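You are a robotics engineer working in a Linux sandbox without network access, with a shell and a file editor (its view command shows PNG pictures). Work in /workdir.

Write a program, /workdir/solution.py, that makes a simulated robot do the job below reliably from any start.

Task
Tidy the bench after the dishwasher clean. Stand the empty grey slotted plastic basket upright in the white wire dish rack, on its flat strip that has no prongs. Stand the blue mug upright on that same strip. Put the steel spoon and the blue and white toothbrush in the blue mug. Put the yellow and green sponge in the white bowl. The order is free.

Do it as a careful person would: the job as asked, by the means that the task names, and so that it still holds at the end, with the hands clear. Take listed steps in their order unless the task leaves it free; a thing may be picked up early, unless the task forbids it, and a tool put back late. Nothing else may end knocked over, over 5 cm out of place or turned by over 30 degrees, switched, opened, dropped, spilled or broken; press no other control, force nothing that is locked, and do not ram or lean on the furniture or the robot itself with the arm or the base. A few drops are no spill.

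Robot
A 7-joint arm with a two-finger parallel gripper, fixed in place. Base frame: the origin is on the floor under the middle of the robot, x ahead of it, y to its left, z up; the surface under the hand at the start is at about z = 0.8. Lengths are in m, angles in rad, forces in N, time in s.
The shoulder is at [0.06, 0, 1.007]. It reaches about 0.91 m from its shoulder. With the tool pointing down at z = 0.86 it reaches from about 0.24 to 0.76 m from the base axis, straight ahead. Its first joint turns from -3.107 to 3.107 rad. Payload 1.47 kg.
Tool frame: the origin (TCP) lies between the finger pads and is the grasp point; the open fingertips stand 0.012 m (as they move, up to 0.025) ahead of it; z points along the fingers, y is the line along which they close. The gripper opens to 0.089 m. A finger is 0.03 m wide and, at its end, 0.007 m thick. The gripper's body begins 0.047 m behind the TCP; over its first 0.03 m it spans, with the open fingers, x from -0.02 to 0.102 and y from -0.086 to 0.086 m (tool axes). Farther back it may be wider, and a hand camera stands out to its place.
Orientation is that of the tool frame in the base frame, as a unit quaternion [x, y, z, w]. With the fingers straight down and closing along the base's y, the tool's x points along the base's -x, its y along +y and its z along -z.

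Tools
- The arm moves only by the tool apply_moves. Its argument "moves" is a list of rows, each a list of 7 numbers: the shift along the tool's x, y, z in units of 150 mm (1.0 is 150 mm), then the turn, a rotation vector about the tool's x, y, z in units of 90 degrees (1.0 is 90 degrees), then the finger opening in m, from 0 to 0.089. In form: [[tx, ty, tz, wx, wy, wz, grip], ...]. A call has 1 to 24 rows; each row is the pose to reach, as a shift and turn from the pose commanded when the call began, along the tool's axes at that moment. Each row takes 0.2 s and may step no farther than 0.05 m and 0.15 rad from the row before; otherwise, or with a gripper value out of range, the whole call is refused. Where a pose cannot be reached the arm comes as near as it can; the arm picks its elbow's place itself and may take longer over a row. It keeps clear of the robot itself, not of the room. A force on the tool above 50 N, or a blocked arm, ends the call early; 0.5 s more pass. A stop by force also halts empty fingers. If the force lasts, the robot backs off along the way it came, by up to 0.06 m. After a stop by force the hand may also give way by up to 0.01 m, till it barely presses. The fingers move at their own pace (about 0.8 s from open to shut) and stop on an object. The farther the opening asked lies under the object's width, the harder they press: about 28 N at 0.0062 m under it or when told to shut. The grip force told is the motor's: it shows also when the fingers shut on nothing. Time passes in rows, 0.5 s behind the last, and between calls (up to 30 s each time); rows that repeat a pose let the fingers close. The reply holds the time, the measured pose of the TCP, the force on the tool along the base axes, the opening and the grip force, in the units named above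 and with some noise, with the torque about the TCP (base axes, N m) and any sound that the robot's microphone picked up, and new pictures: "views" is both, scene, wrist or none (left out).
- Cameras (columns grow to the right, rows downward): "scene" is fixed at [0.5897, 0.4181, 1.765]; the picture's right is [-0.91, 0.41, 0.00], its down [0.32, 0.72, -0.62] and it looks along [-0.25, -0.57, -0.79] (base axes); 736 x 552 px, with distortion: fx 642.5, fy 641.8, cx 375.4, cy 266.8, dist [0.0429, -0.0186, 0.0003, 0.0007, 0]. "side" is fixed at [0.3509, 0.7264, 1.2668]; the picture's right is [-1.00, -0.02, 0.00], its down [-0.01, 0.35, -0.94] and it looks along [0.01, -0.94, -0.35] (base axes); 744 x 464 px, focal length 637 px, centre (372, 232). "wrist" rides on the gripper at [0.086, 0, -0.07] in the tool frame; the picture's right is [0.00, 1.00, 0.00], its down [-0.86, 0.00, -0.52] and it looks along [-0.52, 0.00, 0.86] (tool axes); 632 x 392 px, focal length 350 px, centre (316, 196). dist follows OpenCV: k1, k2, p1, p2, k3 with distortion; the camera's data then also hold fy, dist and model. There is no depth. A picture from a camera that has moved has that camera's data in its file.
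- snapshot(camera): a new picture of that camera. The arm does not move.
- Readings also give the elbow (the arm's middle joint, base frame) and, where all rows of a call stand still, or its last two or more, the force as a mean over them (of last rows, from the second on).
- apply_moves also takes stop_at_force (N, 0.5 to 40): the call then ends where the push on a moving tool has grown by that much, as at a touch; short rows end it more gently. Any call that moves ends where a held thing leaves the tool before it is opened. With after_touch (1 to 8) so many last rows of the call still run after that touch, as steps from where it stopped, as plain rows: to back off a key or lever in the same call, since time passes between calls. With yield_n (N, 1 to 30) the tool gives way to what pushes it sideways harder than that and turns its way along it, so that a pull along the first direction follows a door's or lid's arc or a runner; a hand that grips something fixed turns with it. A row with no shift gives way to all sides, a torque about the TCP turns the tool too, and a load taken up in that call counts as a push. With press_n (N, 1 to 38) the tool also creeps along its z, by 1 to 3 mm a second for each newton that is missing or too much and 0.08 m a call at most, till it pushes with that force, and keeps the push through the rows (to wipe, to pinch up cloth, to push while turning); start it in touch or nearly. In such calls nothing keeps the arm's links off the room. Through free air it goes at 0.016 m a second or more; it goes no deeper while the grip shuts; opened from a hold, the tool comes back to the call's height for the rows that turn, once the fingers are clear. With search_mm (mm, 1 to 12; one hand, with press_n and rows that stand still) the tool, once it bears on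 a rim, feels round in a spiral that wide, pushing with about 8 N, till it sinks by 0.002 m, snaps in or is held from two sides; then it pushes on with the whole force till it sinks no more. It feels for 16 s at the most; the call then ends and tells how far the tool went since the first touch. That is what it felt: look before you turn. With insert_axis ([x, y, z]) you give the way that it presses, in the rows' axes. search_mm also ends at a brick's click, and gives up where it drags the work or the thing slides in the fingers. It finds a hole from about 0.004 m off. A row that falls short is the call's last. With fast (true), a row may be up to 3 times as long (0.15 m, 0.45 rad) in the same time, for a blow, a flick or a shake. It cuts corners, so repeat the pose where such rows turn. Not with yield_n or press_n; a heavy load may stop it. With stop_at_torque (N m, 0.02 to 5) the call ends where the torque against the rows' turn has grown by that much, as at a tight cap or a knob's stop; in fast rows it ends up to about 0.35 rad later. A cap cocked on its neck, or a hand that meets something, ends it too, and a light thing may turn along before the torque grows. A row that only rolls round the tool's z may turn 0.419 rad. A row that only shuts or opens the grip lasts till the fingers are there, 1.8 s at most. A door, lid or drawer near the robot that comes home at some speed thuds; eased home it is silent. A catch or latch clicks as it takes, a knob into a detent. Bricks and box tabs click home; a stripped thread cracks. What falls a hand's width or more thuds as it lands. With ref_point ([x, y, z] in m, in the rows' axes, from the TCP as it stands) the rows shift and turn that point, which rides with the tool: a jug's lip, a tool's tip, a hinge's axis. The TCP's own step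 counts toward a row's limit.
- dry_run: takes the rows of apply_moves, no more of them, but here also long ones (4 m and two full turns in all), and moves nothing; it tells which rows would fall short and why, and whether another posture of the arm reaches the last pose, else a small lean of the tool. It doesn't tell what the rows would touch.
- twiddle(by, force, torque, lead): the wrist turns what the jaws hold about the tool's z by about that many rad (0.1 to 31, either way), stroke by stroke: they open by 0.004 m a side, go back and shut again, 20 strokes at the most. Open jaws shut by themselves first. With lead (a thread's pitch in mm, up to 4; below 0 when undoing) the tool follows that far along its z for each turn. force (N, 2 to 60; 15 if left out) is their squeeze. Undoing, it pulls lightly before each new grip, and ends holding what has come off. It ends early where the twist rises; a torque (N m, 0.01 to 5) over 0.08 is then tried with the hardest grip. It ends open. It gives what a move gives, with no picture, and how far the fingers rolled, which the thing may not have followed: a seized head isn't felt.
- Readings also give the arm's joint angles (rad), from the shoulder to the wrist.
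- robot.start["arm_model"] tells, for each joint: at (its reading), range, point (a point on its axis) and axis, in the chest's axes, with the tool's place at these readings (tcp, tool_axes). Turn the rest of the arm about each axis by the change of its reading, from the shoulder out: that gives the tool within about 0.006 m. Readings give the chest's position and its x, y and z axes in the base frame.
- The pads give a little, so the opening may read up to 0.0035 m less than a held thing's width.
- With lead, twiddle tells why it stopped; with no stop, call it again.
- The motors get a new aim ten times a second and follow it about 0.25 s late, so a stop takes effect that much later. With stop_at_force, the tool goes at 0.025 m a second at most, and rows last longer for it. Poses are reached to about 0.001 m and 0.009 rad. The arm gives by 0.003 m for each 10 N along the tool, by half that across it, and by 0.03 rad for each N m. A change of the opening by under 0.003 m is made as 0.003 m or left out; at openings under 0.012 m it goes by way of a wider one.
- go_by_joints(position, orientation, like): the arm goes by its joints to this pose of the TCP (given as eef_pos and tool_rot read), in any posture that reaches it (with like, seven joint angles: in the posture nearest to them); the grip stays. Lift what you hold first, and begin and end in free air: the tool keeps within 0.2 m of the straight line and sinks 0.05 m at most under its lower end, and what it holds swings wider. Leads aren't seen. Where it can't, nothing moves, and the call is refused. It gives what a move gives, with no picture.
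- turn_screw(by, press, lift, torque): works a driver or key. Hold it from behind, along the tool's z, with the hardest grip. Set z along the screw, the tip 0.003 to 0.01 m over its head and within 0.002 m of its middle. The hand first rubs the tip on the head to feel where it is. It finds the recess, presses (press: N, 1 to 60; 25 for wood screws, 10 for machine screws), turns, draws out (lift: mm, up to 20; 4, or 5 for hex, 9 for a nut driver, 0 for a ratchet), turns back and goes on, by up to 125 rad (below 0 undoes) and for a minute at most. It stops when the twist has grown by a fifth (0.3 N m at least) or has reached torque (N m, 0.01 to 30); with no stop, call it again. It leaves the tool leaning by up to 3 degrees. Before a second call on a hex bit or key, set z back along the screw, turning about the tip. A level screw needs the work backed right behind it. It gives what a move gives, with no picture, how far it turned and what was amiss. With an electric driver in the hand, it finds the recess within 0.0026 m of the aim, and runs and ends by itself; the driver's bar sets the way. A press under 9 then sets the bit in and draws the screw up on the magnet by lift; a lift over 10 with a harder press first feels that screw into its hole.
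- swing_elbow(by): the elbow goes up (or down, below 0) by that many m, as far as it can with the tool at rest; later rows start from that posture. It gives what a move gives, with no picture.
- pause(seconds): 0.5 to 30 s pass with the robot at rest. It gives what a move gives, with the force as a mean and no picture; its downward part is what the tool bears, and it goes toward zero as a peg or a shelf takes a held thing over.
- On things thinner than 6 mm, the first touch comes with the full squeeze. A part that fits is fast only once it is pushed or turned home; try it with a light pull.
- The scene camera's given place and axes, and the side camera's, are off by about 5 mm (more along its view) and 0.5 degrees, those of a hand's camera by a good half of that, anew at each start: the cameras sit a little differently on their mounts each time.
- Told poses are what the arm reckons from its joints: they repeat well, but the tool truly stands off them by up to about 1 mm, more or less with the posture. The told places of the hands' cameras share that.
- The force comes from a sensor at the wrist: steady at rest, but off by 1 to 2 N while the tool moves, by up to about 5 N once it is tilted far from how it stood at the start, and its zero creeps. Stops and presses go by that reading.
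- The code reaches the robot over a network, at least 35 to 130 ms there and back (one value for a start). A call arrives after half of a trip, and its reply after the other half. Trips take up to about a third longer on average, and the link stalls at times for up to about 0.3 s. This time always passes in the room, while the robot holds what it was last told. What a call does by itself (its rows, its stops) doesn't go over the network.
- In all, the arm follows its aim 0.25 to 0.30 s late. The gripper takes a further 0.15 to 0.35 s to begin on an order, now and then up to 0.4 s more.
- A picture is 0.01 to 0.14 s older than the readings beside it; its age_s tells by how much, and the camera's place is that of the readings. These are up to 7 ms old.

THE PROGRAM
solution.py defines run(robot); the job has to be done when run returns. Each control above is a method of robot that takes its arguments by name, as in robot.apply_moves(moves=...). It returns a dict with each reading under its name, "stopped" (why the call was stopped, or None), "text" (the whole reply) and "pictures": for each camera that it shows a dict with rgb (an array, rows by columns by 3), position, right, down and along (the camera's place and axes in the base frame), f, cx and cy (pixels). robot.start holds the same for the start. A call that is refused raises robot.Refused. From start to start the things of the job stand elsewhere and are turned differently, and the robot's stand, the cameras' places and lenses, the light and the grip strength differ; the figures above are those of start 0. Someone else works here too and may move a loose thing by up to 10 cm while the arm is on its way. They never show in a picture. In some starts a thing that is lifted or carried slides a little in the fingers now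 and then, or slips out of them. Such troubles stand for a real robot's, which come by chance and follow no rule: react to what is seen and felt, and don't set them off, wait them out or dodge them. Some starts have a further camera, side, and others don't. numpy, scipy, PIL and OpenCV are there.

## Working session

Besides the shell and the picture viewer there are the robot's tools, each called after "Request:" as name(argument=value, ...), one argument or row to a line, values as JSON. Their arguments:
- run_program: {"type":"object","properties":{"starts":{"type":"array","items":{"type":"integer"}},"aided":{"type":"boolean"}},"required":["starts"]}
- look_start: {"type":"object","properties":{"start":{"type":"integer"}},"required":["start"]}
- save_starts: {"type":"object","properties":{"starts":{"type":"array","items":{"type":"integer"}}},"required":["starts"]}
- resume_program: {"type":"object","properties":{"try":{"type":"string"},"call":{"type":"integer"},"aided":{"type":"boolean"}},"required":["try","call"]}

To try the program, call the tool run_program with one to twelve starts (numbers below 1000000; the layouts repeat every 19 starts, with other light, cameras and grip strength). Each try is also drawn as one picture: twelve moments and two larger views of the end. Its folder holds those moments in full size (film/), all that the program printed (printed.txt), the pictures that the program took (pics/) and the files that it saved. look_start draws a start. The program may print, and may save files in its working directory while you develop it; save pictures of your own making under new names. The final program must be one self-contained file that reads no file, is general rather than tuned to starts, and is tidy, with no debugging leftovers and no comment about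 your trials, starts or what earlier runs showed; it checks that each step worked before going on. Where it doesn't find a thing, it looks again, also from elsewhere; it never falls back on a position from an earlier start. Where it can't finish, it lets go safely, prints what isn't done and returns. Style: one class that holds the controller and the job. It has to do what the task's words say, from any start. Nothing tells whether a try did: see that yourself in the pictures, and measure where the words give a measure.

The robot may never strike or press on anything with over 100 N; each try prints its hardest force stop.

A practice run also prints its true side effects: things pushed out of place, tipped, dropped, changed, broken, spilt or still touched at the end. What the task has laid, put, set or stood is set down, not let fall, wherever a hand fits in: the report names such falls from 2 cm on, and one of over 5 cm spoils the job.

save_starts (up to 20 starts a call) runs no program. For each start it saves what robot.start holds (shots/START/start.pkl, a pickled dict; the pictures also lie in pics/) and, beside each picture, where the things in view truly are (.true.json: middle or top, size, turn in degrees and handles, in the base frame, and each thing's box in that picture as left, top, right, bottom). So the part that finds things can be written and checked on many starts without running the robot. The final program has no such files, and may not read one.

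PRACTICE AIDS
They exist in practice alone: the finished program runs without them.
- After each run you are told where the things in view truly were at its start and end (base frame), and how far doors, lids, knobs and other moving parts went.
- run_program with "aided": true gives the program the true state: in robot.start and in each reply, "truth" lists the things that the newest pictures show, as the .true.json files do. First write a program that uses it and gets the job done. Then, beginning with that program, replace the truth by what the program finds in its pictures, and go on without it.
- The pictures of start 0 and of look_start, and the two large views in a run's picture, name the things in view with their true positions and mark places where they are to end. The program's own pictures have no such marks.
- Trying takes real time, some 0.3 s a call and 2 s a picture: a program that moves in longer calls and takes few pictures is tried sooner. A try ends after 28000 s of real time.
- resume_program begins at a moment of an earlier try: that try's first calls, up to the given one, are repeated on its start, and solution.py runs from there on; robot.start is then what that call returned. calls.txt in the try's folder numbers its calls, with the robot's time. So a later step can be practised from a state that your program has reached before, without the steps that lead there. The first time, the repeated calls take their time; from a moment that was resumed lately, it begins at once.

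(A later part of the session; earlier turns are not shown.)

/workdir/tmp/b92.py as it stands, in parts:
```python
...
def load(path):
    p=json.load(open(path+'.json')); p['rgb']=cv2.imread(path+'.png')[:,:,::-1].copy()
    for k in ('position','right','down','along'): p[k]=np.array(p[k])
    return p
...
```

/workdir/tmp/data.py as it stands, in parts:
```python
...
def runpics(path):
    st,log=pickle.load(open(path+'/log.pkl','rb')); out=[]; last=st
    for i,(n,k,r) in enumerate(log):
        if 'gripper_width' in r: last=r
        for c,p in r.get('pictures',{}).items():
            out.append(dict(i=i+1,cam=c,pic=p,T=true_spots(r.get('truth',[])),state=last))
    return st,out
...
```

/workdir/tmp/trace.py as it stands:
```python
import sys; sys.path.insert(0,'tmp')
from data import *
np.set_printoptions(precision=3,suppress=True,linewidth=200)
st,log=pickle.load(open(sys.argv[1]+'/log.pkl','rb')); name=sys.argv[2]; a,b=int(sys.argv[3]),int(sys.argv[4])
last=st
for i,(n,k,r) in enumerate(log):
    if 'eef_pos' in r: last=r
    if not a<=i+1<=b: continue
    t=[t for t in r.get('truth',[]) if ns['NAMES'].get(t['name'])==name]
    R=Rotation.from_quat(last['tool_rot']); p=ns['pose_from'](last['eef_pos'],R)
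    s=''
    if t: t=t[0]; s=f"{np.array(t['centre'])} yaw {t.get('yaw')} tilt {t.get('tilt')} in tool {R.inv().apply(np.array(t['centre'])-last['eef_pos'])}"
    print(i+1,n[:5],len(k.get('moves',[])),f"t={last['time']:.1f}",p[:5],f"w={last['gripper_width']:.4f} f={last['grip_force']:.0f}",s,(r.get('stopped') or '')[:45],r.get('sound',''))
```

Request:
run_program(
  starts=[1060,98,99,100,101,102,103,104,105,106,107,108],
  aided=true,
)

```text
start 1060: the program ran to its end; ended at 381 s after 188 calls; force stops 0; side effects: none; picture: runs/037_start1060/film.png
truly, at the start (base frame, m): cutlery basket middle [0.579, 0.148, 0.891], turned -95.0 degrees; drainer top [0.47, -0.228, 0.824], turned -86.0 degrees; used mug middle [0.435, 0.449, 0.847], turned 96.0 degrees; spoon middle [0.419, 0.084, 0.809], turned -4.0 degrees; toothbrush middle [0.29, 0.211, 0.808], turned -85.0 degrees; sponge middle [0.556, 0.332, 0.816]; used cereal bowl middle [0.77, 0.14, 0.834], turned -90.0 degrees
truly, at the end (base frame, m): cutlery basket middle [0.465, -0.172, 0.915], turned -176.0 degrees; drainer top [0.47, -0.228, 0.824], turned -86.0 degrees; used mug middle [0.487, -0.328, 0.871], turned 58.0 degrees; spoon middle [0.503, -0.35, 0.907], turned 170.0 degrees; toothbrush middle [0.489, -0.323, 0.916], turned 25.0 degrees; sponge middle [0.771, 0.142, 0.841]; used cereal bowl middle [0.77, 0.14, 0.834], turned -90.0 degrees; dish rack middle [0.553, -0.222, 0.863], turned -86.0 degrees
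truly, parts that move: spray bottle trigger turns from 0 (shut) to 20 (open) degrees: -0 at the start, -0 to -0 on the way, -0 at the end; left bench drawer slides from 0 (shut) to 420 (open) mm: 0 at the start, 0 to 0 on the way, 0 at the end; right bench drawer slides from 0 (shut) to 420 (open) mm: 0 at the start, 0 to 0 on the way, 0 at the end; kitchen scale tare button slides from 0 (shut) to 2 (open) mm: -0 at the start, -0 to -0 on the way, -0 at the end

start 98: the program ran to its end; ended at 337 s after 176 calls; force stops 0; side effects: none; picture: runs/037_start98/film.png
truly, at the start (base frame, m): cutlery basket middle [0.552, 0.337, 0.891], turned -50.0 degrees; drainer top [0.726, -0.009, 0.824], turned -45.0 degrees; used mug middle [0.201, 0.445, 0.847], turned -97.0 degrees; spoon middle [0.484, 0.179, 0.809], turned 41.0 degrees; toothbrush middle [0.376, 0.39, 0.808], turned 67.0 degrees; sponge middle [0.551, 0.556, 0.816]; used cereal bowl middle [0.693, 0.467, 0.834], turned -45.0 degrees
truly, at the end (base frame, m): cutlery basket middle [0.758, -0.037, 0.915], turned -135.0 degrees; drainer top [0.726, -0.009, 0.824], turned -45.0 degrees; used mug middle [0.645, 0.082, 0.871], turned -24.0 degrees; spoon middle [0.648, 0.071, 0.907], turned 133.0 degrees; toothbrush middle [0.639, 0.085, 0.919], turned -40.0 degrees; sponge middle [0.69, 0.468, 0.841]; used cereal bowl middle [0.693, 0.467, 0.834], turned -45.0 degrees
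truly, parts that move: kitchen scale tare button slides from 0 (shut) to 2 (open) mm: -0 at the start, -0 to -0 on the way, -0 at the end; spray bottle trigger turns from 0 (shut) to 20 (open) degrees: -0 at the start, -0 to -0 on the way, -0 at the end

start 99: the program ran to its end; ended at 447 s after 231 calls; force stops 0; side effects: none; picture: runs/037_start99/film.png
truly, at the start (base frame, m): cutlery basket middle [0.529, -0.302, 0.891], turned -95.0 degrees; drainer top [0.407, -0.67, 0.824], turned -90.0 degrees; used mug middle [0.323, -0.04, 0.847], turned -75.0 degrees; spoon middle [0.369, -0.366, 0.809], turned -4.0 degrees; toothbrush middle [0.287, -0.189, 0.808], turned 11.0 degrees; sponge middle [0.586, -0.184, 0.816]; used cereal bowl middle [0.74, -0.229, 0.834], turned -83.0 degrees
truly, at the end (base frame, m): cutlery basket middle [0.41, -0.707, 0.915], turned -179.0 degrees; drainer top [0.407, -0.67, 0.824], turned -90.0 degrees; used mug middle [0.419, -0.547, 0.871], turned -66.0 degrees; spoon middle [0.41, -0.558, 0.907], turned 78.0 degrees; toothbrush middle [0.418, -0.543, 0.919], turned -94.0 degrees; sponge middle [0.739, -0.227, 0.841]; used cereal bowl middle [0.74, -0.229, 0.834], turned -83.0 degrees; measuring cup middle [0.574, 0.057, 0.828], turned -125.0 degrees; baking soda lid middle [0.8, 0.08, 0.895], turned -90.0 degrees
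truly, parts that move: spray bottle trigger turns from 0 (shut) to 20 (open) degrees: -0 at the start, -0 to -0 on the way, -0 at the end; kitchen scale tare button slides from 0 (shut) to 2 (open) mm: -0 at the start, -0 to -0 on the way, -0 at the end

start 100: the program ran to its end; ended at 470 s after 260 calls; force stops 0; side effects: none; picture: runs/037_start100/film.png
truly, at the start (base frame, m): cutlery basket middle [0.529, -0.252, 0.891], turned -95.0 degrees; drainer top [0.407, -0.62, 0.824], turned -90.0 degrees; used mug middle [0.385, 0.092, 0.847], turned -156.0 degrees; spoon middle [0.369, -0.316, 0.809], turned -4.0 degrees; toothbrush middle [0.324, -0.225, 0.808], turned 19.0 degrees; sponge middle [0.533, -0.118, 0.816]; used cereal bowl middle [0.72, -0.26, 0.834], turned -90.0 degrees
truly, at the end (base frame, m): cutlery basket middle [0.402, -0.665, 0.915], turned 180.0 degrees; drainer top [0.407, -0.62, 0.824], turned -90.0 degrees; used mug middle [0.416, -0.486, 0.871], turned -63.0 degrees; spoon middle [0.399, -0.497, 0.907], turned 68.0 degrees; toothbrush middle [0.404, -0.481, 0.918], turned -109.0 degrees; sponge middle [0.72, -0.26, 0.841]; used cereal bowl middle [0.72, -0.26, 0.834], turned -90.0 degrees; measuring cup middle [0.574, 0.107, 0.828], turned -125.0 degrees
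truly, parts that move: spray bottle trigger turns from 0 (shut) to 20 (open) degrees: -0 at the start, -0 to -0 on the way, -0 at the end; kitchen scale tare button slides from 0 (shut) to 2 (open) mm: -0 at the start, -0 to -0 on the way, -0 at the end; left bench drawer slides from 0 (shut) to 420 (open) mm: 0 at the start, 0 to 0 on the way, 0 at the end; right bench drawer slides from 0 (shut) to 420 (open) mm: 0 at the start, 0 to 0 on the way, 0 at the end

start 101: the program ran to its end; ended at 362 s after 195 calls; force stops 0; side effects: none; picture: runs/037_start101/film.png
truly, at the start (base frame, m): cutlery basket middle [0.588, 0.302, 0.891], turned -50.0 degrees; drainer top [0.761, -0.045, 0.824], turned -45.0 degrees; used mug middle [0.334, 0.317, 0.847], turned -77.0 degrees; spoon middle [0.52, 0.144, 0.809], turned 41.0 degrees; toothbrush middle [0.42, 0.128, 0.808], turned 61.0 degrees; sponge middle [0.499, 0.339, 0.816]; used cereal bowl middle [0.757, 0.423, 0.834], turned -133.0 degrees
truly, at the end (base frame, m): cutlery basket middle [0.79, -0.075, 0.915], turned -135.0 degrees; drainer top [0.761, -0.045, 0.824], turned -45.0 degrees; used mug middle [0.673, 0.057, 0.871], turned -22.0 degrees; spoon middle [0.667, 0.039, 0.907], turned 115.0 degrees; toothbrush middle [0.669, 0.059, 0.919], turned -41.0 degrees; sponge middle [0.758, 0.425, 0.841]; used cereal bowl middle [0.757, 0.423, 0.834], turned -133.0 degrees
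truly, parts that move: kitchen scale tare button slides from 0 (shut) to 2 (open) mm: -0 at the start, -0 to -0 on the way, -0 at the end; spray bottle trigger turns from 0 (shut) to 20 (open) degrees: -0 at the start, -0 to -0 on the way, -0 at the end; left bench drawer slides from 0 (shut) to 420 (open) mm: 0 at the start, 0 to 0 on the way, 0 at the end; right bench drawer slides from 0 (shut) to 420 (open) mm: 0 at the start, 0 to 0 on the way, 0 at the end

start 102: the program ran to its end; ended at 338 s after 172 calls; force stops 0; side effects: none; picture: runs/037_start102/film.png
truly, at the start (base frame, m): cutlery basket middle [0.552, 0.266, 0.891], turned -50.0 degrees; drainer top [0.726, -0.08, 0.824], turned -45.0 degrees; used mug middle [0.156, 0.395, 0.847], turned -11.0 degrees; spoon middle [0.484, 0.108, 0.809], turned 41.0 degrees; toothbrush middle [0.358, 0.151, 0.808], turned -139.0 degrees; sponge middle [0.552, 0.478, 0.816]; used cereal bowl middle [0.693, 0.396, 0.834], turned -45.0 degrees
truly, at the end (base frame, m): cutlery basket middle [0.755, -0.113, 0.915], turned -135.0 degrees; drainer top [0.726, -0.08, 0.824], turned -45.0 degrees; used mug middle [0.642, 0.017, 0.871], turned -18.0 degrees; spoon middle [0.636, -0.002, 0.907], turned 123.0 degrees; toothbrush middle [0.631, 0.014, 0.919], turned -47.0 degrees; sponge middle [0.687, 0.394, 0.842]; used cereal bowl middle [0.693, 0.396, 0.834], turned -45.0 degrees
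truly, parts that move: kitchen scale tare button slides from 0 (shut) to 2 (open) mm: -0 at the start, -0 to -0 on the way, -0 at the end; spray bottle trigger turns from 0 (shut) to 20 (open) degrees: -0 at the start, -0 to -0 on the way, -0 at the end; left bench drawer slides from 0 (shut) to 420 (open) mm: 0 at the start, 0 to 0 on the way, 0 at the end; right bench drawer slides from 0 (shut) to 420 (open) mm: 0 at the start, 0 to 0 on the way, 0 at the end

start 103: the program ran to its end; ended at 574 s after 327 calls; force stops 0; side effects: cutlery basket tipped; cutlery basket was dropped, not set down; picture: runs/037_start103/film.png
truly, at the start (base frame, m): cutlery basket middle [0.529, -0.202, 0.891], turned -95.0 degrees; drainer top [0.407, -0.57, 0.824], turned -90.0 degrees; used mug middle [0.461, -0.054, 0.847], turned -162.0 degrees; spoon middle [0.369, -0.266, 0.809], turned -4.0 degrees; toothbrush middle [0.303, -0.094, 0.808], turned 87.0 degrees; sponge middle [0.607, -0.067, 0.816]; used cereal bowl middle [0.741, -0.22, 0.834], turned 178.0 degrees
truly, at the end (base frame, m): cutlery basket middle [0.555, -0.27, 0.845], turned 87.0 degrees; used mug middle [0.405, -0.447, 0.871], turned -87.0 degrees; spoon middle [0.386, -0.45, 0.908], turned 48.0 degrees; toothbrush middle [0.403, -0.438, 0.918], turned -91.0 degrees; sponge middle [0.742, -0.22, 0.841]; used cereal bowl middle [0.741, -0.22, 0.834], turned 178.0 degrees; measuring cup middle [0.574, 0.157, 0.828], turned -125.0 degrees; lid middle [0.87, -0.1, 1.027], turned -90.0 degrees; mug middle [0.83, -0.15, 1.427], turned -140.0 degrees
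truly, parts that move: kitchen scale tare button slides from 0 (shut) to 2 (open) mm: -0 at the start, -0 to -0 on the way, -0 at the end; spray bottle trigger turns from 0 (shut) to 20 (open) degrees: -0 at the start, -0 to -0 on the way, -0 at the end; left bench drawer slides from 0 (shut) to 420 (open) mm: 0 at the start, 0 to 0 on the way, 0 at the end; right bench drawer slides from 0 (shut) to 420 (open) mm: 0 at the start, 0 to 0 on the way, 0 at the end

start 104: the program ran to its end; ended at 391 s after 219 calls; force stops 0; side effects: none; picture: runs/037_start104/film.png
truly, at the start (base frame, m): cutlery basket middle [0.552, 0.337, 0.891], turned -50.0 degrees; drainer top [0.726, -0.009, 0.824], turned -45.0 degrees; used mug middle [0.307, 0.249, 0.847], turned 67.0 degrees; spoon middle [0.484, 0.179, 0.809], turned 41.0 degrees; toothbrush middle [0.396, 0.087, 0.808], turned -41.0 degrees; sponge middle [0.439, 0.487, 0.816]; used cereal bowl middle [0.664, 0.508, 0.834], turned 137.0 degrees
truly, at the end (base frame, m): cutlery basket middle [0.755, -0.038, 0.915], turned -135.0 degrees; drainer top [0.726, -0.009, 0.824], turned -45.0 degrees; used mug middle [0.644, 0.092, 0.871], turned -10.0 degrees; spoon middle [0.64, 0.072, 0.907], turned 127.0 degrees; toothbrush middle [0.649, 0.099, 0.915], turned -21.0 degrees; sponge middle [0.661, 0.507, 0.841]; used cereal bowl middle [0.664, 0.508, 0.834], turned 137.0 degrees
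truly, parts that move: kitchen scale tare button slides from 0 (shut) to 2 (open) mm: -0 at the start, -0 to -0 on the way, -0 at the end; spray bottle trigger turns from 0 (shut) to 20 (open) degrees: -0 at the start, -0 to -0 on the way, -0 at the end; left bench drawer slides from 0 (shut) to 420 (open) mm: 0 at the start, 0 to 0 on the way, 0 at the end; right bench drawer slides from 0 (shut) to 420 (open) mm: 0 at the start, 0 to 0 on the way, 0 at the end

start 105: the program ran to its end; ended at 331 s after 168 calls; force stops 0; side effects: none; picture: runs/037_start105/film.png
truly, at the start (base frame, m): cutlery basket middle [0.623, 0.267, 0.891], turned -50.0 degrees; drainer top [0.797, -0.08, 0.824], turned -45.0 degrees; used mug middle [0.347, 0.303, 0.847], turned -154.0 degrees; spoon middle [0.555, 0.109, 0.809], turned 41.0 degrees; toothbrush middle [0.355, 0.136, 0.808], turned 134.0 degrees; sponge middle [0.538, 0.388, 0.816]; used cereal bowl middle [0.747, 0.439, 0.834], turned -133.0 degrees; measuring cup middle [0.401, 0.552, 0.828], turned -80.0 degrees
truly, at the end (base frame, m): cutlery basket middle [0.827, -0.105, 0.915], turned -135.0 degrees; used mug middle [0.714, 0.021, 0.871], turned -26.0 degrees; spoon middle [0.711, 0.006, 0.908], turned 114.0 degrees; toothbrush middle [0.721, 0.022, 0.914], turned -54.0 degrees; sponge middle [0.747, 0.439, 0.841]; used cereal bowl middle [0.747, 0.439, 0.834], turned -133.0 degrees
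truly, parts that move: spray bottle trigger turns from 0 (shut) to 20 (open) degrees: -0 at the start, -0 to -0 on the way, -0 at the end; left bench drawer slides from 0 (shut) to 420 (open) mm: 0 at the start, 0 to 0 on the way, 0 at the end; kitchen scale tare button slides from 0 (shut) to 2 (open) mm: -0 at the start, -0 to -0 on the way, -0 at the end; right bench drawer slides from 0 (shut) to 420 (open) mm: 0 at the start, 0 to 0 on the way, 0 at the end

start 106: the program ran to its end; ended at 309 s after 162 calls; force stops 0; side effects: none; picture: runs/037_start106/film.png
truly, at the start (base frame, m): cutlery basket middle [0.623, 0.267, 0.891], turned -50.0 degrees; drainer top [0.797, -0.08, 0.824], turned -45.0 degrees; used mug middle [0.404, 0.147, 0.847], turned -135.0 degrees; spoon middle [0.555, 0.109, 0.809], turned 41.0 degrees; toothbrush middle [0.404, 0.371, 0.808], turned 133.0 degrees; sponge middle [0.603, 0.465, 0.816]; used cereal bowl middle [0.764, 0.396, 0.834], turned -45.0 degrees
truly, at the end (base frame, m): cutlery basket middle [0.826, -0.111, 0.915], turned -135.0 degrees; drainer top [0.797, -0.08, 0.824], turned -45.0 degrees; used mug middle [0.711, 0.017, 0.871], turned -19.0 degrees; spoon middle [0.71, 0.002, 0.907], turned 129.0 degrees; toothbrush middle [0.7, 0.015, 0.919], turned -49.0 degrees; sponge middle [0.759, 0.395, 0.841]; used cereal bowl middle [0.764, 0.396, 0.834], turned -45.0 degrees
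truly, parts that move: spray bottle trigger turns from 0 (shut) to 20 (open) degrees: -0 at the start, -0 to -0 on the way, -0 at the end; left bench drawer slides from 0 (shut) to 420 (open) mm: 0 at the start, 0 to 0 on the way, 0 at the end; kitchen scale tare button slides from 0 (shut) to 2 (open) mm: -0 at the start, -0 to -0 on the way, -0 at the end; right bench drawer slides from 0 (shut) to 420 (open) mm: 0 at the start, 0 to 0 on the way, 0 at the end

start 107: the program ran to its end; ended at 384 s after 202 calls; force stops 0; side effects: none; picture: runs/037_start107/film.png
truly, at the start (base frame, m): cutlery basket middle [0.542, -0.259, 0.9], turned -89.0 degrees; drainer top [0.407, -0.62, 0.824], turned -90.0 degrees; used mug middle [0.419, -0.084, 0.847], turned 22.0 degrees; spoon middle [0.37, -0.318, 0.809], turned 0.0 degrees; toothbrush middle [0.369, -0.231, 0.809], turned 1.0 degrees; sponge middle [0.662, -0.063, 0.816]; used cereal bowl middle [0.72, -0.26, 0.834], turned -90.0 degrees; measuring cup middle [0.574, 0.107, 0.828], turned -125.0 degrees; left bench drawer middle [0.44, -0.118, 0.674], slid to 0.0 (shut 0.0, open 0.42)
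truly, at the end (base frame, m): cutlery basket middle [0.405, -0.679, 0.915], turned -180.0 degrees; drainer top [0.407, -0.62, 0.824], turned -90.0 degrees; used mug middle [0.416, -0.492, 0.871], turned -54.0 degrees; spoon middle [0.408, -0.505, 0.907], turned 92.0 degrees; toothbrush middle [0.402, -0.488, 0.919], turned -98.0 degrees; sponge middle [0.715, -0.26, 0.841]; used cereal bowl middle [0.72, -0.26, 0.834], turned -90.0 degrees; measuring cup middle [0.574, 0.107, 0.828], turned -125.0 degrees
truly, parts that move: left bench drawer slides from 0 (shut) to 420 (open) mm: 0 at the start, 0 to 0 on the way, 0 at the end; spray bottle trigger turns from 0 (shut) to 20 (open) degrees: -0 at the start, -0 to -0 on the way, -0 at the end; kitchen scale tare button slides from 0 (shut) to 2 (open) mm: -0 at the start, -0 to -0 on the way, -0 at the end; right bench drawer slides from 0 (shut) to 420 (open) mm: 0 at the start, 0 to 0 on the way, 0 at the end

start 108: the program ran to its end; ended at 396 s after 207 calls; force stops 0; side effects: none; picture: runs/037_start108/film.png
truly, at the start (base frame, m): cutlery basket middle [0.587, 0.373, 0.891], turned -50.0 degrees; drainer top [0.761, 0.026, 0.824], turned -45.0 degrees; used mug middle [0.404, 0.409, 0.847], turned 4.0 degrees; spoon middle [0.52, 0.215, 0.809], turned 41.0 degrees; toothbrush middle [0.336, 0.296, 0.808], turned -47.0 degrees; sponge middle [0.541, 0.533, 0.816]; used cereal bowl middle [0.728, 0.502, 0.834], turned -45.0 degrees
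truly, at the end (base frame, m): cutlery basket middle [0.791, -0.005, 0.915], turned -135.0 degrees; drainer top [0.761, 0.026, 0.824], turned -45.0 degrees; used mug middle [0.678, 0.119, 0.871], turned -18.0 degrees; spoon middle [0.684, 0.105, 0.908], turned 143.0 degrees; toothbrush middle [0.67, 0.115, 0.916], turned -38.0 degrees; sponge middle [0.725, 0.5, 0.841]; used cereal bowl middle [0.728, 0.502, 0.834], turned -45.0 degrees
truly, parts that move: kitchen scale tare button slides from 0 (shut) to 2 (open) mm: -0 at the start, -0 to -0 on the way, -0 at the end; spray bottle trigger turns from 0 (shut) to 20 (open) degrees: -0 at the start, -0 to -0 on the way, -0 at the end; left bench drawer slides from 0 (shut) to 420 (open) mm: 0 at the start, 0 to 0 on the way, 0 at the end; right bench drawer slides from 0 (shut) to 420 (open) mm: 0 at the start, 0 to 0 on the way, 0 at the end
```

```bash
cd /workdir && python3 tmp/report.py "runs/037_*" | cut -c1-170; head -24 runs/037_start103/debug.txt | cut -c1-200; python3 tmp/trace.py runs/037_start103 basket 10 22
```

```text
037_start98 t=337  b(42,3,t0) m(-139,0,t0) s(28,z0.907) t(12,z0.919) sp(3) F6
037_start99 t=447  b(37,3,t0) m(-140,4,t0) s(28,z0.907) t(15,z0.919) sp(2) F5
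      [16 t=46] the basket slipped from the fingers [ 0.53 -0.3   1.09 -0.08  0.7   0.  ]
      [36 t=82] the basket slipped from the fingers [ 0.56 -0.32  1.06 -0.1   0.69 -0.  ]
      [168 t=348] the toothbrush slipped from the fingers [ 0.38 -0.23  0.86 -0.82 -0.01 -0.  ]
037_start100 t=470  b(45,-5,t0) m(-151,0,t0) s(29,z0.907) t(12,z0.918) sp(0) F4
      [17 t=46] the basket slipped from the fingers [ 0.52 -0.25  1.1  -0.11  0.43 -0.  ]
      [123 t=241] the spoon slipped from the fingers [ 0.35 -0.29  0.86 -2.94  0.14 -0.  ]
      [148 t=286] the spoon slipped from the fingers [ 0.47 -0.36  1.09 -1.39  1.39 -0.03]
      [199 t=372] the toothbrush slipped from the fingers [ 0.38 -0.19  0.85 -0.14 -0.   -0.  ]
037_start101 t=362  b(42,-1,t0) m(-152,2,t0) s(28,z0.907) t(15,z0.919) sp(2) F4
      [135 t=269] the toothbrush slipped from the fingers [0.42 0.24 0.88 0.55 0.24 0.  ]
037_start102 t=338  b(44,-3,t0) m(-145,1,t0) s(28,z0.907) t(11,z0.919) sp(6) F3
037_start103 t=574  b(-300,148,t90) m(-142,-3,t0) s(28,z0.908) t(10,z0.918) sp(1) F4
      [17 t=46] the basket slipped from the fingers [ 0.52 -0.21  1.13 -0.1   0.26 -0.  ]
      [229 t=414] the fingers missed the basket [ 0.57 -0.23  0.97 -0.12  0.26 -0.  ]
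      [246 t=445] the fingers missed the basket [ 0.56 -0.23  0.97 -0.13  0.44  0.  ]
      [271 t=486] the fingers missed the basket [ 0.56 -0.23  0.97 -0.13  0.7   0.  ]
      [282 t=506] no way within the arm's reach [ 0.52 -0.21  1.1  -0.44  0.54  0.  ]
      [296 t=528] no way within the arm's reach [ 0.51 -0.2   1.1  -0.42  0.54  0.  ]
      Not done: the basket on the rack's strip (no way within the arm's reach).
037_start104 t=391  b(41,0,t0) m(-145,3,t0) s(28,z0.907) t(24,z0.915) sp(3) F4
      [111 t=214] the spoon slipped from the fingers [ 0.39  0.27  0.91 -1.34  0.53 -0.  ]
      [132 t=250] the spoon slipped from the fingers [ 0.39  0.24  0.88 -1.58  0.28  0.  ]
037_start105 t=332  b(39,4,t0) m(-148,7,t0) s(27,z0.908) t(25,z0.914) sp(0) F4
037_start106 t=309  b(42,-1,t0) m(-146,-1,t0) s(27,z0.907) t(11,z0.919) sp(5) F3
037_start107 t=384  b(59,-2,t0) m(-143,-2,t0) s(29,z0.907) t(12,z0.919) sp(5) F3
      [112 t=224] the spoon slipped from the fingers [ 0.37 -0.29  0.87 -2.8   0.2   0.  ]
037_start108 t=396  b(43,-1,t0) m(-141,-2,t0) s(31,z0.908) t(14,z0.916) sp(4) F4
      [98 t=204] the spoon slipped from the fingers [ 0.54  0.29  1.09 -0.33  1.4   0.  ]
037_start1060 t=381  b(-56,-1,t0) m(116,-1,t0) s(27,z0.907) t(24,z0.916) sp(2) F3
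[0 t=0] match rack 0.7 1.00 [ 0.484 -0.562  0.799  4.71 ] err 10mm -0deg z=1.17
[0 t=0] match bowl 0.7 0.95 [ 0.732 -0.211  0.8   -0.011] err 13mm 0deg z=1.17
[0 t=0] match basket 0.7 0.84 [ 0.523 -0.2    0.8    3.058] err 7mm 0deg z=1.17
[0 t=0] match mug 0.7 0.88 [ 0.473 -0.044  0.8    3.565] err 7mm 6deg z=1.17
[0 t=0] match sponge 0.7 0.87 [ 0.602 -0.07   0.8    3.125] err 5mm 0deg z=1.17
[0 t=0] match toothbrush 0.7 1.05 [ 0.299 -0.09   0.8    4.641] err 6mm -1deg z=1.17
[4 t=20] match rack 0.13 1.16 [ 0.486 -0.572  0.796  4.71 ] err 4mm -0deg z=1.10
[8 t=30] match basket 0.13 0.93 [ 0.524 -0.205  0.8    3.063] err 6mm 0deg z=1.10
[11 t=33] match basket 0.13 0.99 [ 0.524 -0.205  0.8    3.058] err 6mm 0deg z=1.09
[12 t=37] feel None False [-0.    -0.001 -0.   ] [-0.3, 0.4, 0.2] 0.0602
[13 t=37] match basket 0.13 0.84 [ 0.524 -0.2    0.8    3.058] err 6mm 0deg z=1.02
[14 t=40] feel None False [-0.     0.001  0.   ] [-0.2, 0.8, 0.3] 0.0602
[15 t=42] grip basket 0.0096 27.9
[17 t=46] TROUBLE the basket slipped from the fingers | None [ 0.523 -0.208  1.13  -0.099  0.261 -0.001]
[25 t=58] match rack 0.13 1.13 [ 0.485 -0.572  0.8    4.708] err 5mm -0deg z=1.10
[28 t=67] match basket 0.13 0.72 [ 0.552 -0.222  0.8    2.989] err 43mm 0deg z=1.10
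[31 t=70] match basket 0.13 0.58 [ 0.6   -0.241  0.8    1.436] err 57mm -89deg z=1.09
[34 t=73] match basket 0.13 0.60 [ 0.553 -0.223  0.8    2.989] err 42mm 0deg z=1.10
[35 t=73] match basket 0.7 0.62 [ 0.536 -0.217  0.8   -0.139] err 50mm 1deg z=1.10
[38 t=76] match basket 0.13 0.65 [ 0.554 -0.224  0.8    2.972] err 41mm -1deg z=1.10
[39 t=76] match basket 0.7 0.48 [ 0.169 -0.085  0.8    1.59 ] err 420mm -80deg z=1.10
[42 t=79] match basket 0.3 0.70 [ 0.554 -0.22   0.8    2.993] err 45mm 1deg z=1.16
[45 t=82] match basket 0.13 0.62 [ 0.553 -0.223  0.8    2.989] err 43mm 0deg z=1.10
[49 t=88] match basket 0.3 0.46 [0.688 0.376 0.8   1.821] err 656mm -67deg z=1.16
10 apply 1 t=33.0 [ 0.523 -0.205  1.092 -0.079  0.265] w=0.0890 f=0 [ 0.529 -0.202  0.891] yaw -95.0 tilt 0 in tool [-0.048 -0.003  0.196]  
11 snaps 0 t=33.0 [ 0.523 -0.205  1.092 -0.079  0.265] w=0.0890 f=0 [ 0.529 -0.202  0.891] yaw -95.0 tilt 0 in tool [-0.048 -0.003  0.196]  
12 apply 15 t=37.0 [ 0.51  -0.204  1.02  -0.087  0.257] w=0.0602 f=0 [ 0.529 -0.202  0.891] yaw -95.0 tilt 0 in tool [-0.015 -0.004  0.13 ]  
13 snaps 0 t=37.0 [ 0.51  -0.204  1.02  -0.087  0.257] w=0.0602 f=0 [ 0.529 -0.202  0.891] yaw -95.0 tilt 0 in tool [-0.015 -0.004  0.13 ]  
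14 apply 10 t=40.1 [ 0.523 -0.204  0.972 -0.081  0.263] w=0.0602 f=0 [ 0.529 -0.202  0.891] yaw -95.0 tilt 0 in tool [-0.016 -0.003  0.08 ]  
15 apply 3 t=42.3 [ 0.524 -0.204  0.972 -0.081  0.265] w=0.0096 f=28 [ 0.529 -0.203  0.891] yaw -94.0 tilt 0 in tool [-0.016 -0.002  0.08 ]  
16 apply 24 t=44.1 [ 0.523 -0.208  1.13  -0.099  0.259] w=0.0000 f=23 [ 0.549 -0.265  0.854] yaw -98.0 tilt 84 in tool [-0.04   0.054  0.275] stopped in row 7: the held thing left the too 
17 pause 0 t=45.7 [ 0.523 -0.208  1.13  -0.099  0.261] w=0.0000 f=22 [ 0.549 -0.265  0.853] yaw -99.0 tilt 85 in tool [-0.041  0.054  0.276]  
18 snaps 0 t=45.7 [ 0.523 -0.208  1.13  -0.099  0.261] w=0.0000 f=22 [ 0.549 -0.265  0.853] yaw -99.0 tilt 85 in tool [-0.041  0.054  0.276]  
19 apply 3 t=47.5 [ 0.523 -0.208  1.13  -0.099  0.261] w=0.0250 f=0 [ 0.549 -0.265  0.853] yaw -99.0 tilt 85 in tool [-0.041  0.054  0.276]  
20 apply 7 t=49.5 [ 0.513 -0.208  1.229 -0.097  0.261] w=0.0250 f=0 [ 0.549 -0.265  0.853] yaw -99.0 tilt 85 in tool [-0.057  0.053  0.374]  
21 apply 3 t=51.6 [ 0.513 -0.207  1.229 -0.099  0.261] w=0.0890 f=0 [ 0.549 -0.265  0.853] yaw -99.0 tilt 85 in tool [-0.057  0.054  0.374]  
22 apply 11 t=55.2 [ 0.455 -0.529  1.101 -0.928  0.573] w=0.0890 f=0 [ 0.549 -0.265  0.853] yaw -99.0 tilt 85 in tool [-0.264 -0.234  0.123]  
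```

View /workdir/runs/037_start103/film.png

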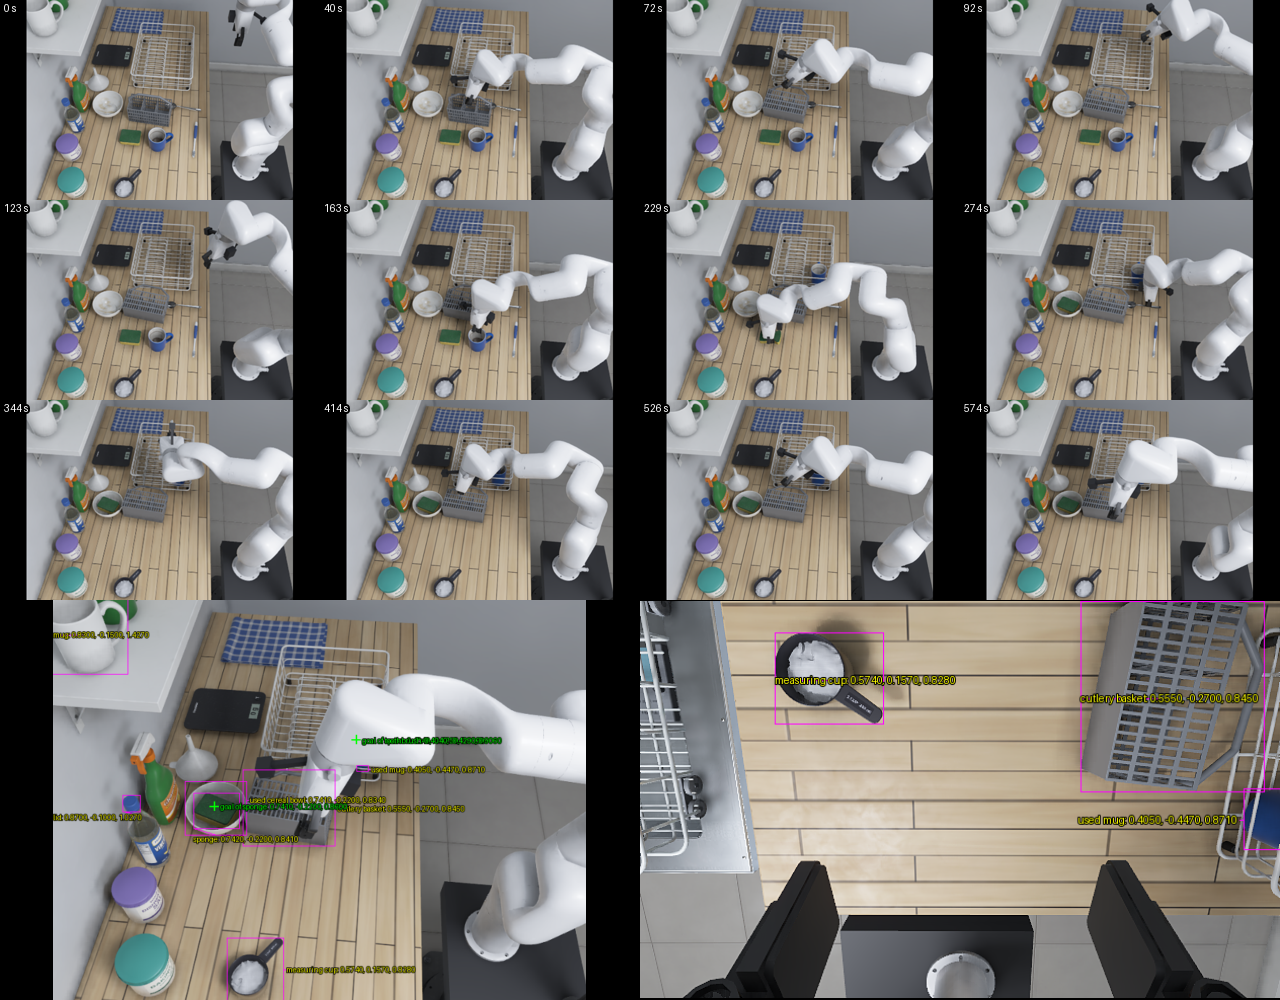

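```bash
cd /workdir && cp -r src src_037 && cat src/y_drop.py && python3 - <<'EOF'
import sys; sys.path.insert(0,'tmp')
from data import *
st,pics=runpics('runs/037_start103')
st,log=pickle.load(open('runs/037_start103/log.pkl','rb'))
print([t for t in log[27][2]['truth'] if 'basket' in t['name']])
print([t for t in st['truth'] if 'basket' in t['name']])
sel=[p for p in pics if p['cam']=='wrist' and p['i'] in (28,31,42,227)]
print([p['i'] for p in pics if 220<p['i']<232])
ims=[p['pic']['rgb'][:,:,::-1] for p in sel]
while len(ims)<4: ims.append(ims[0]*0)
cv2.imwrite('tmp/a.jpg',np.vstack([np.hstack(ims[:2]),np.hstack(ims[2:4])]))
st,log=pickle.load(open('runs/037_start102/log.pkl','rb'))
for n,k,r in log[12:22]: print(n,r.get('wrist_force'),r.get('gripper_width'))
EOF
```

```text
class Aided(Aided):
    """Practice only: lets go of a carried thing on purpose, to see how it lands."""
    DROPS = ('basket', 'mug')
    dropped = ()
    def move(self, *goals, step=0.03):
        if self.holding in self.DROPS and self.holding not in self.dropped and len(goals) > 2:
            rng = np.random.default_rng(int(self.robot.start['pictures']['scene']['rgb'].sum()) + len(self.dropped))
            poses, start = [], self.here()
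            for goal in goals:
                poses += between(start, goal, step, .14); start = goal
            k = int(rng.uniform(.1, 1) * len(poses))
            name = self.holding; self.dropped += (name,)
            for first in range(0, k, 20):
                self.send(poses[first:min(k, first + 20)])
            self.holding = None; self.opening = self.state['gripper_width'] + .008
            self.send((poses[k:k + 3] + [poses[-1]] * 3)[:3]); self.send([self.here()] * 8)
            self.robot.snapshot(camera='scene')
            t = [t for t in self.robot.log[-1][2]['truth'] if NAMES.get(t['name']) == name]
            self.note('DROP', name, f'{k}/{len(poses)}', poses[k][:3], t and (t[0]['centre'], t[0].get('tilt')))
            raise RuntimeError(f'the {name} slipped from the fingers')
        super().move(*goals, step=step)
    def ensure(self, check, step):
        if step not in (self.stand_basket, self.stand_mug) or self.seen_steps.count(step): return None
        self.seen_steps.append(step)
        return super().ensure(check, step)
    seen_steps = []
    def guesses(self, name):
        return itertools.islice(super().guesses(name), 2)
[{'name': 'cutlery basket', 'centre': [0.549, -0.265, 0.853], 'size': [0.091, 0.21, 0.182], 'yaw': -99.0, 'tilt': 85, 'foot_top_z': [0.8, 0.905], 'handles': [[0.536, -0.348, 0.859]]}]
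[{'name': 'cutlery basket', 'centre': [0.529, -0.202, 0.891], 'size': [0.091, 0.21, 0.182], 'yaw': -95.0, 'tilt': 0, 'foot_top_z': [0.8, 0.982], 'handles': [[0.529, -0.202, 0.975]]}]
[222, 225, 227, 230]
snapshot None None
apply_moves [-0.6, -0.4, -0.5] 0.0601
apply_moves [-0.7, -0.5, -0.4] 0.0096
apply_moves [-0.2, -0.2, -1.4] 0.0096
apply_moves [-0.7, 0.3, 0.3] 0.0096
apply_moves [-0.5, -0.5, -1.0] 0.0096
apply_moves [0.0, 0.0, 0.6] 0.0096
apply_moves [-0.4, -0.1, 0.3] 0.0505
apply_moves [-0.3, -0.2, -0.4] 0.0505
apply_moves [-0.4, -0.5, 0.1] 0.0887
```

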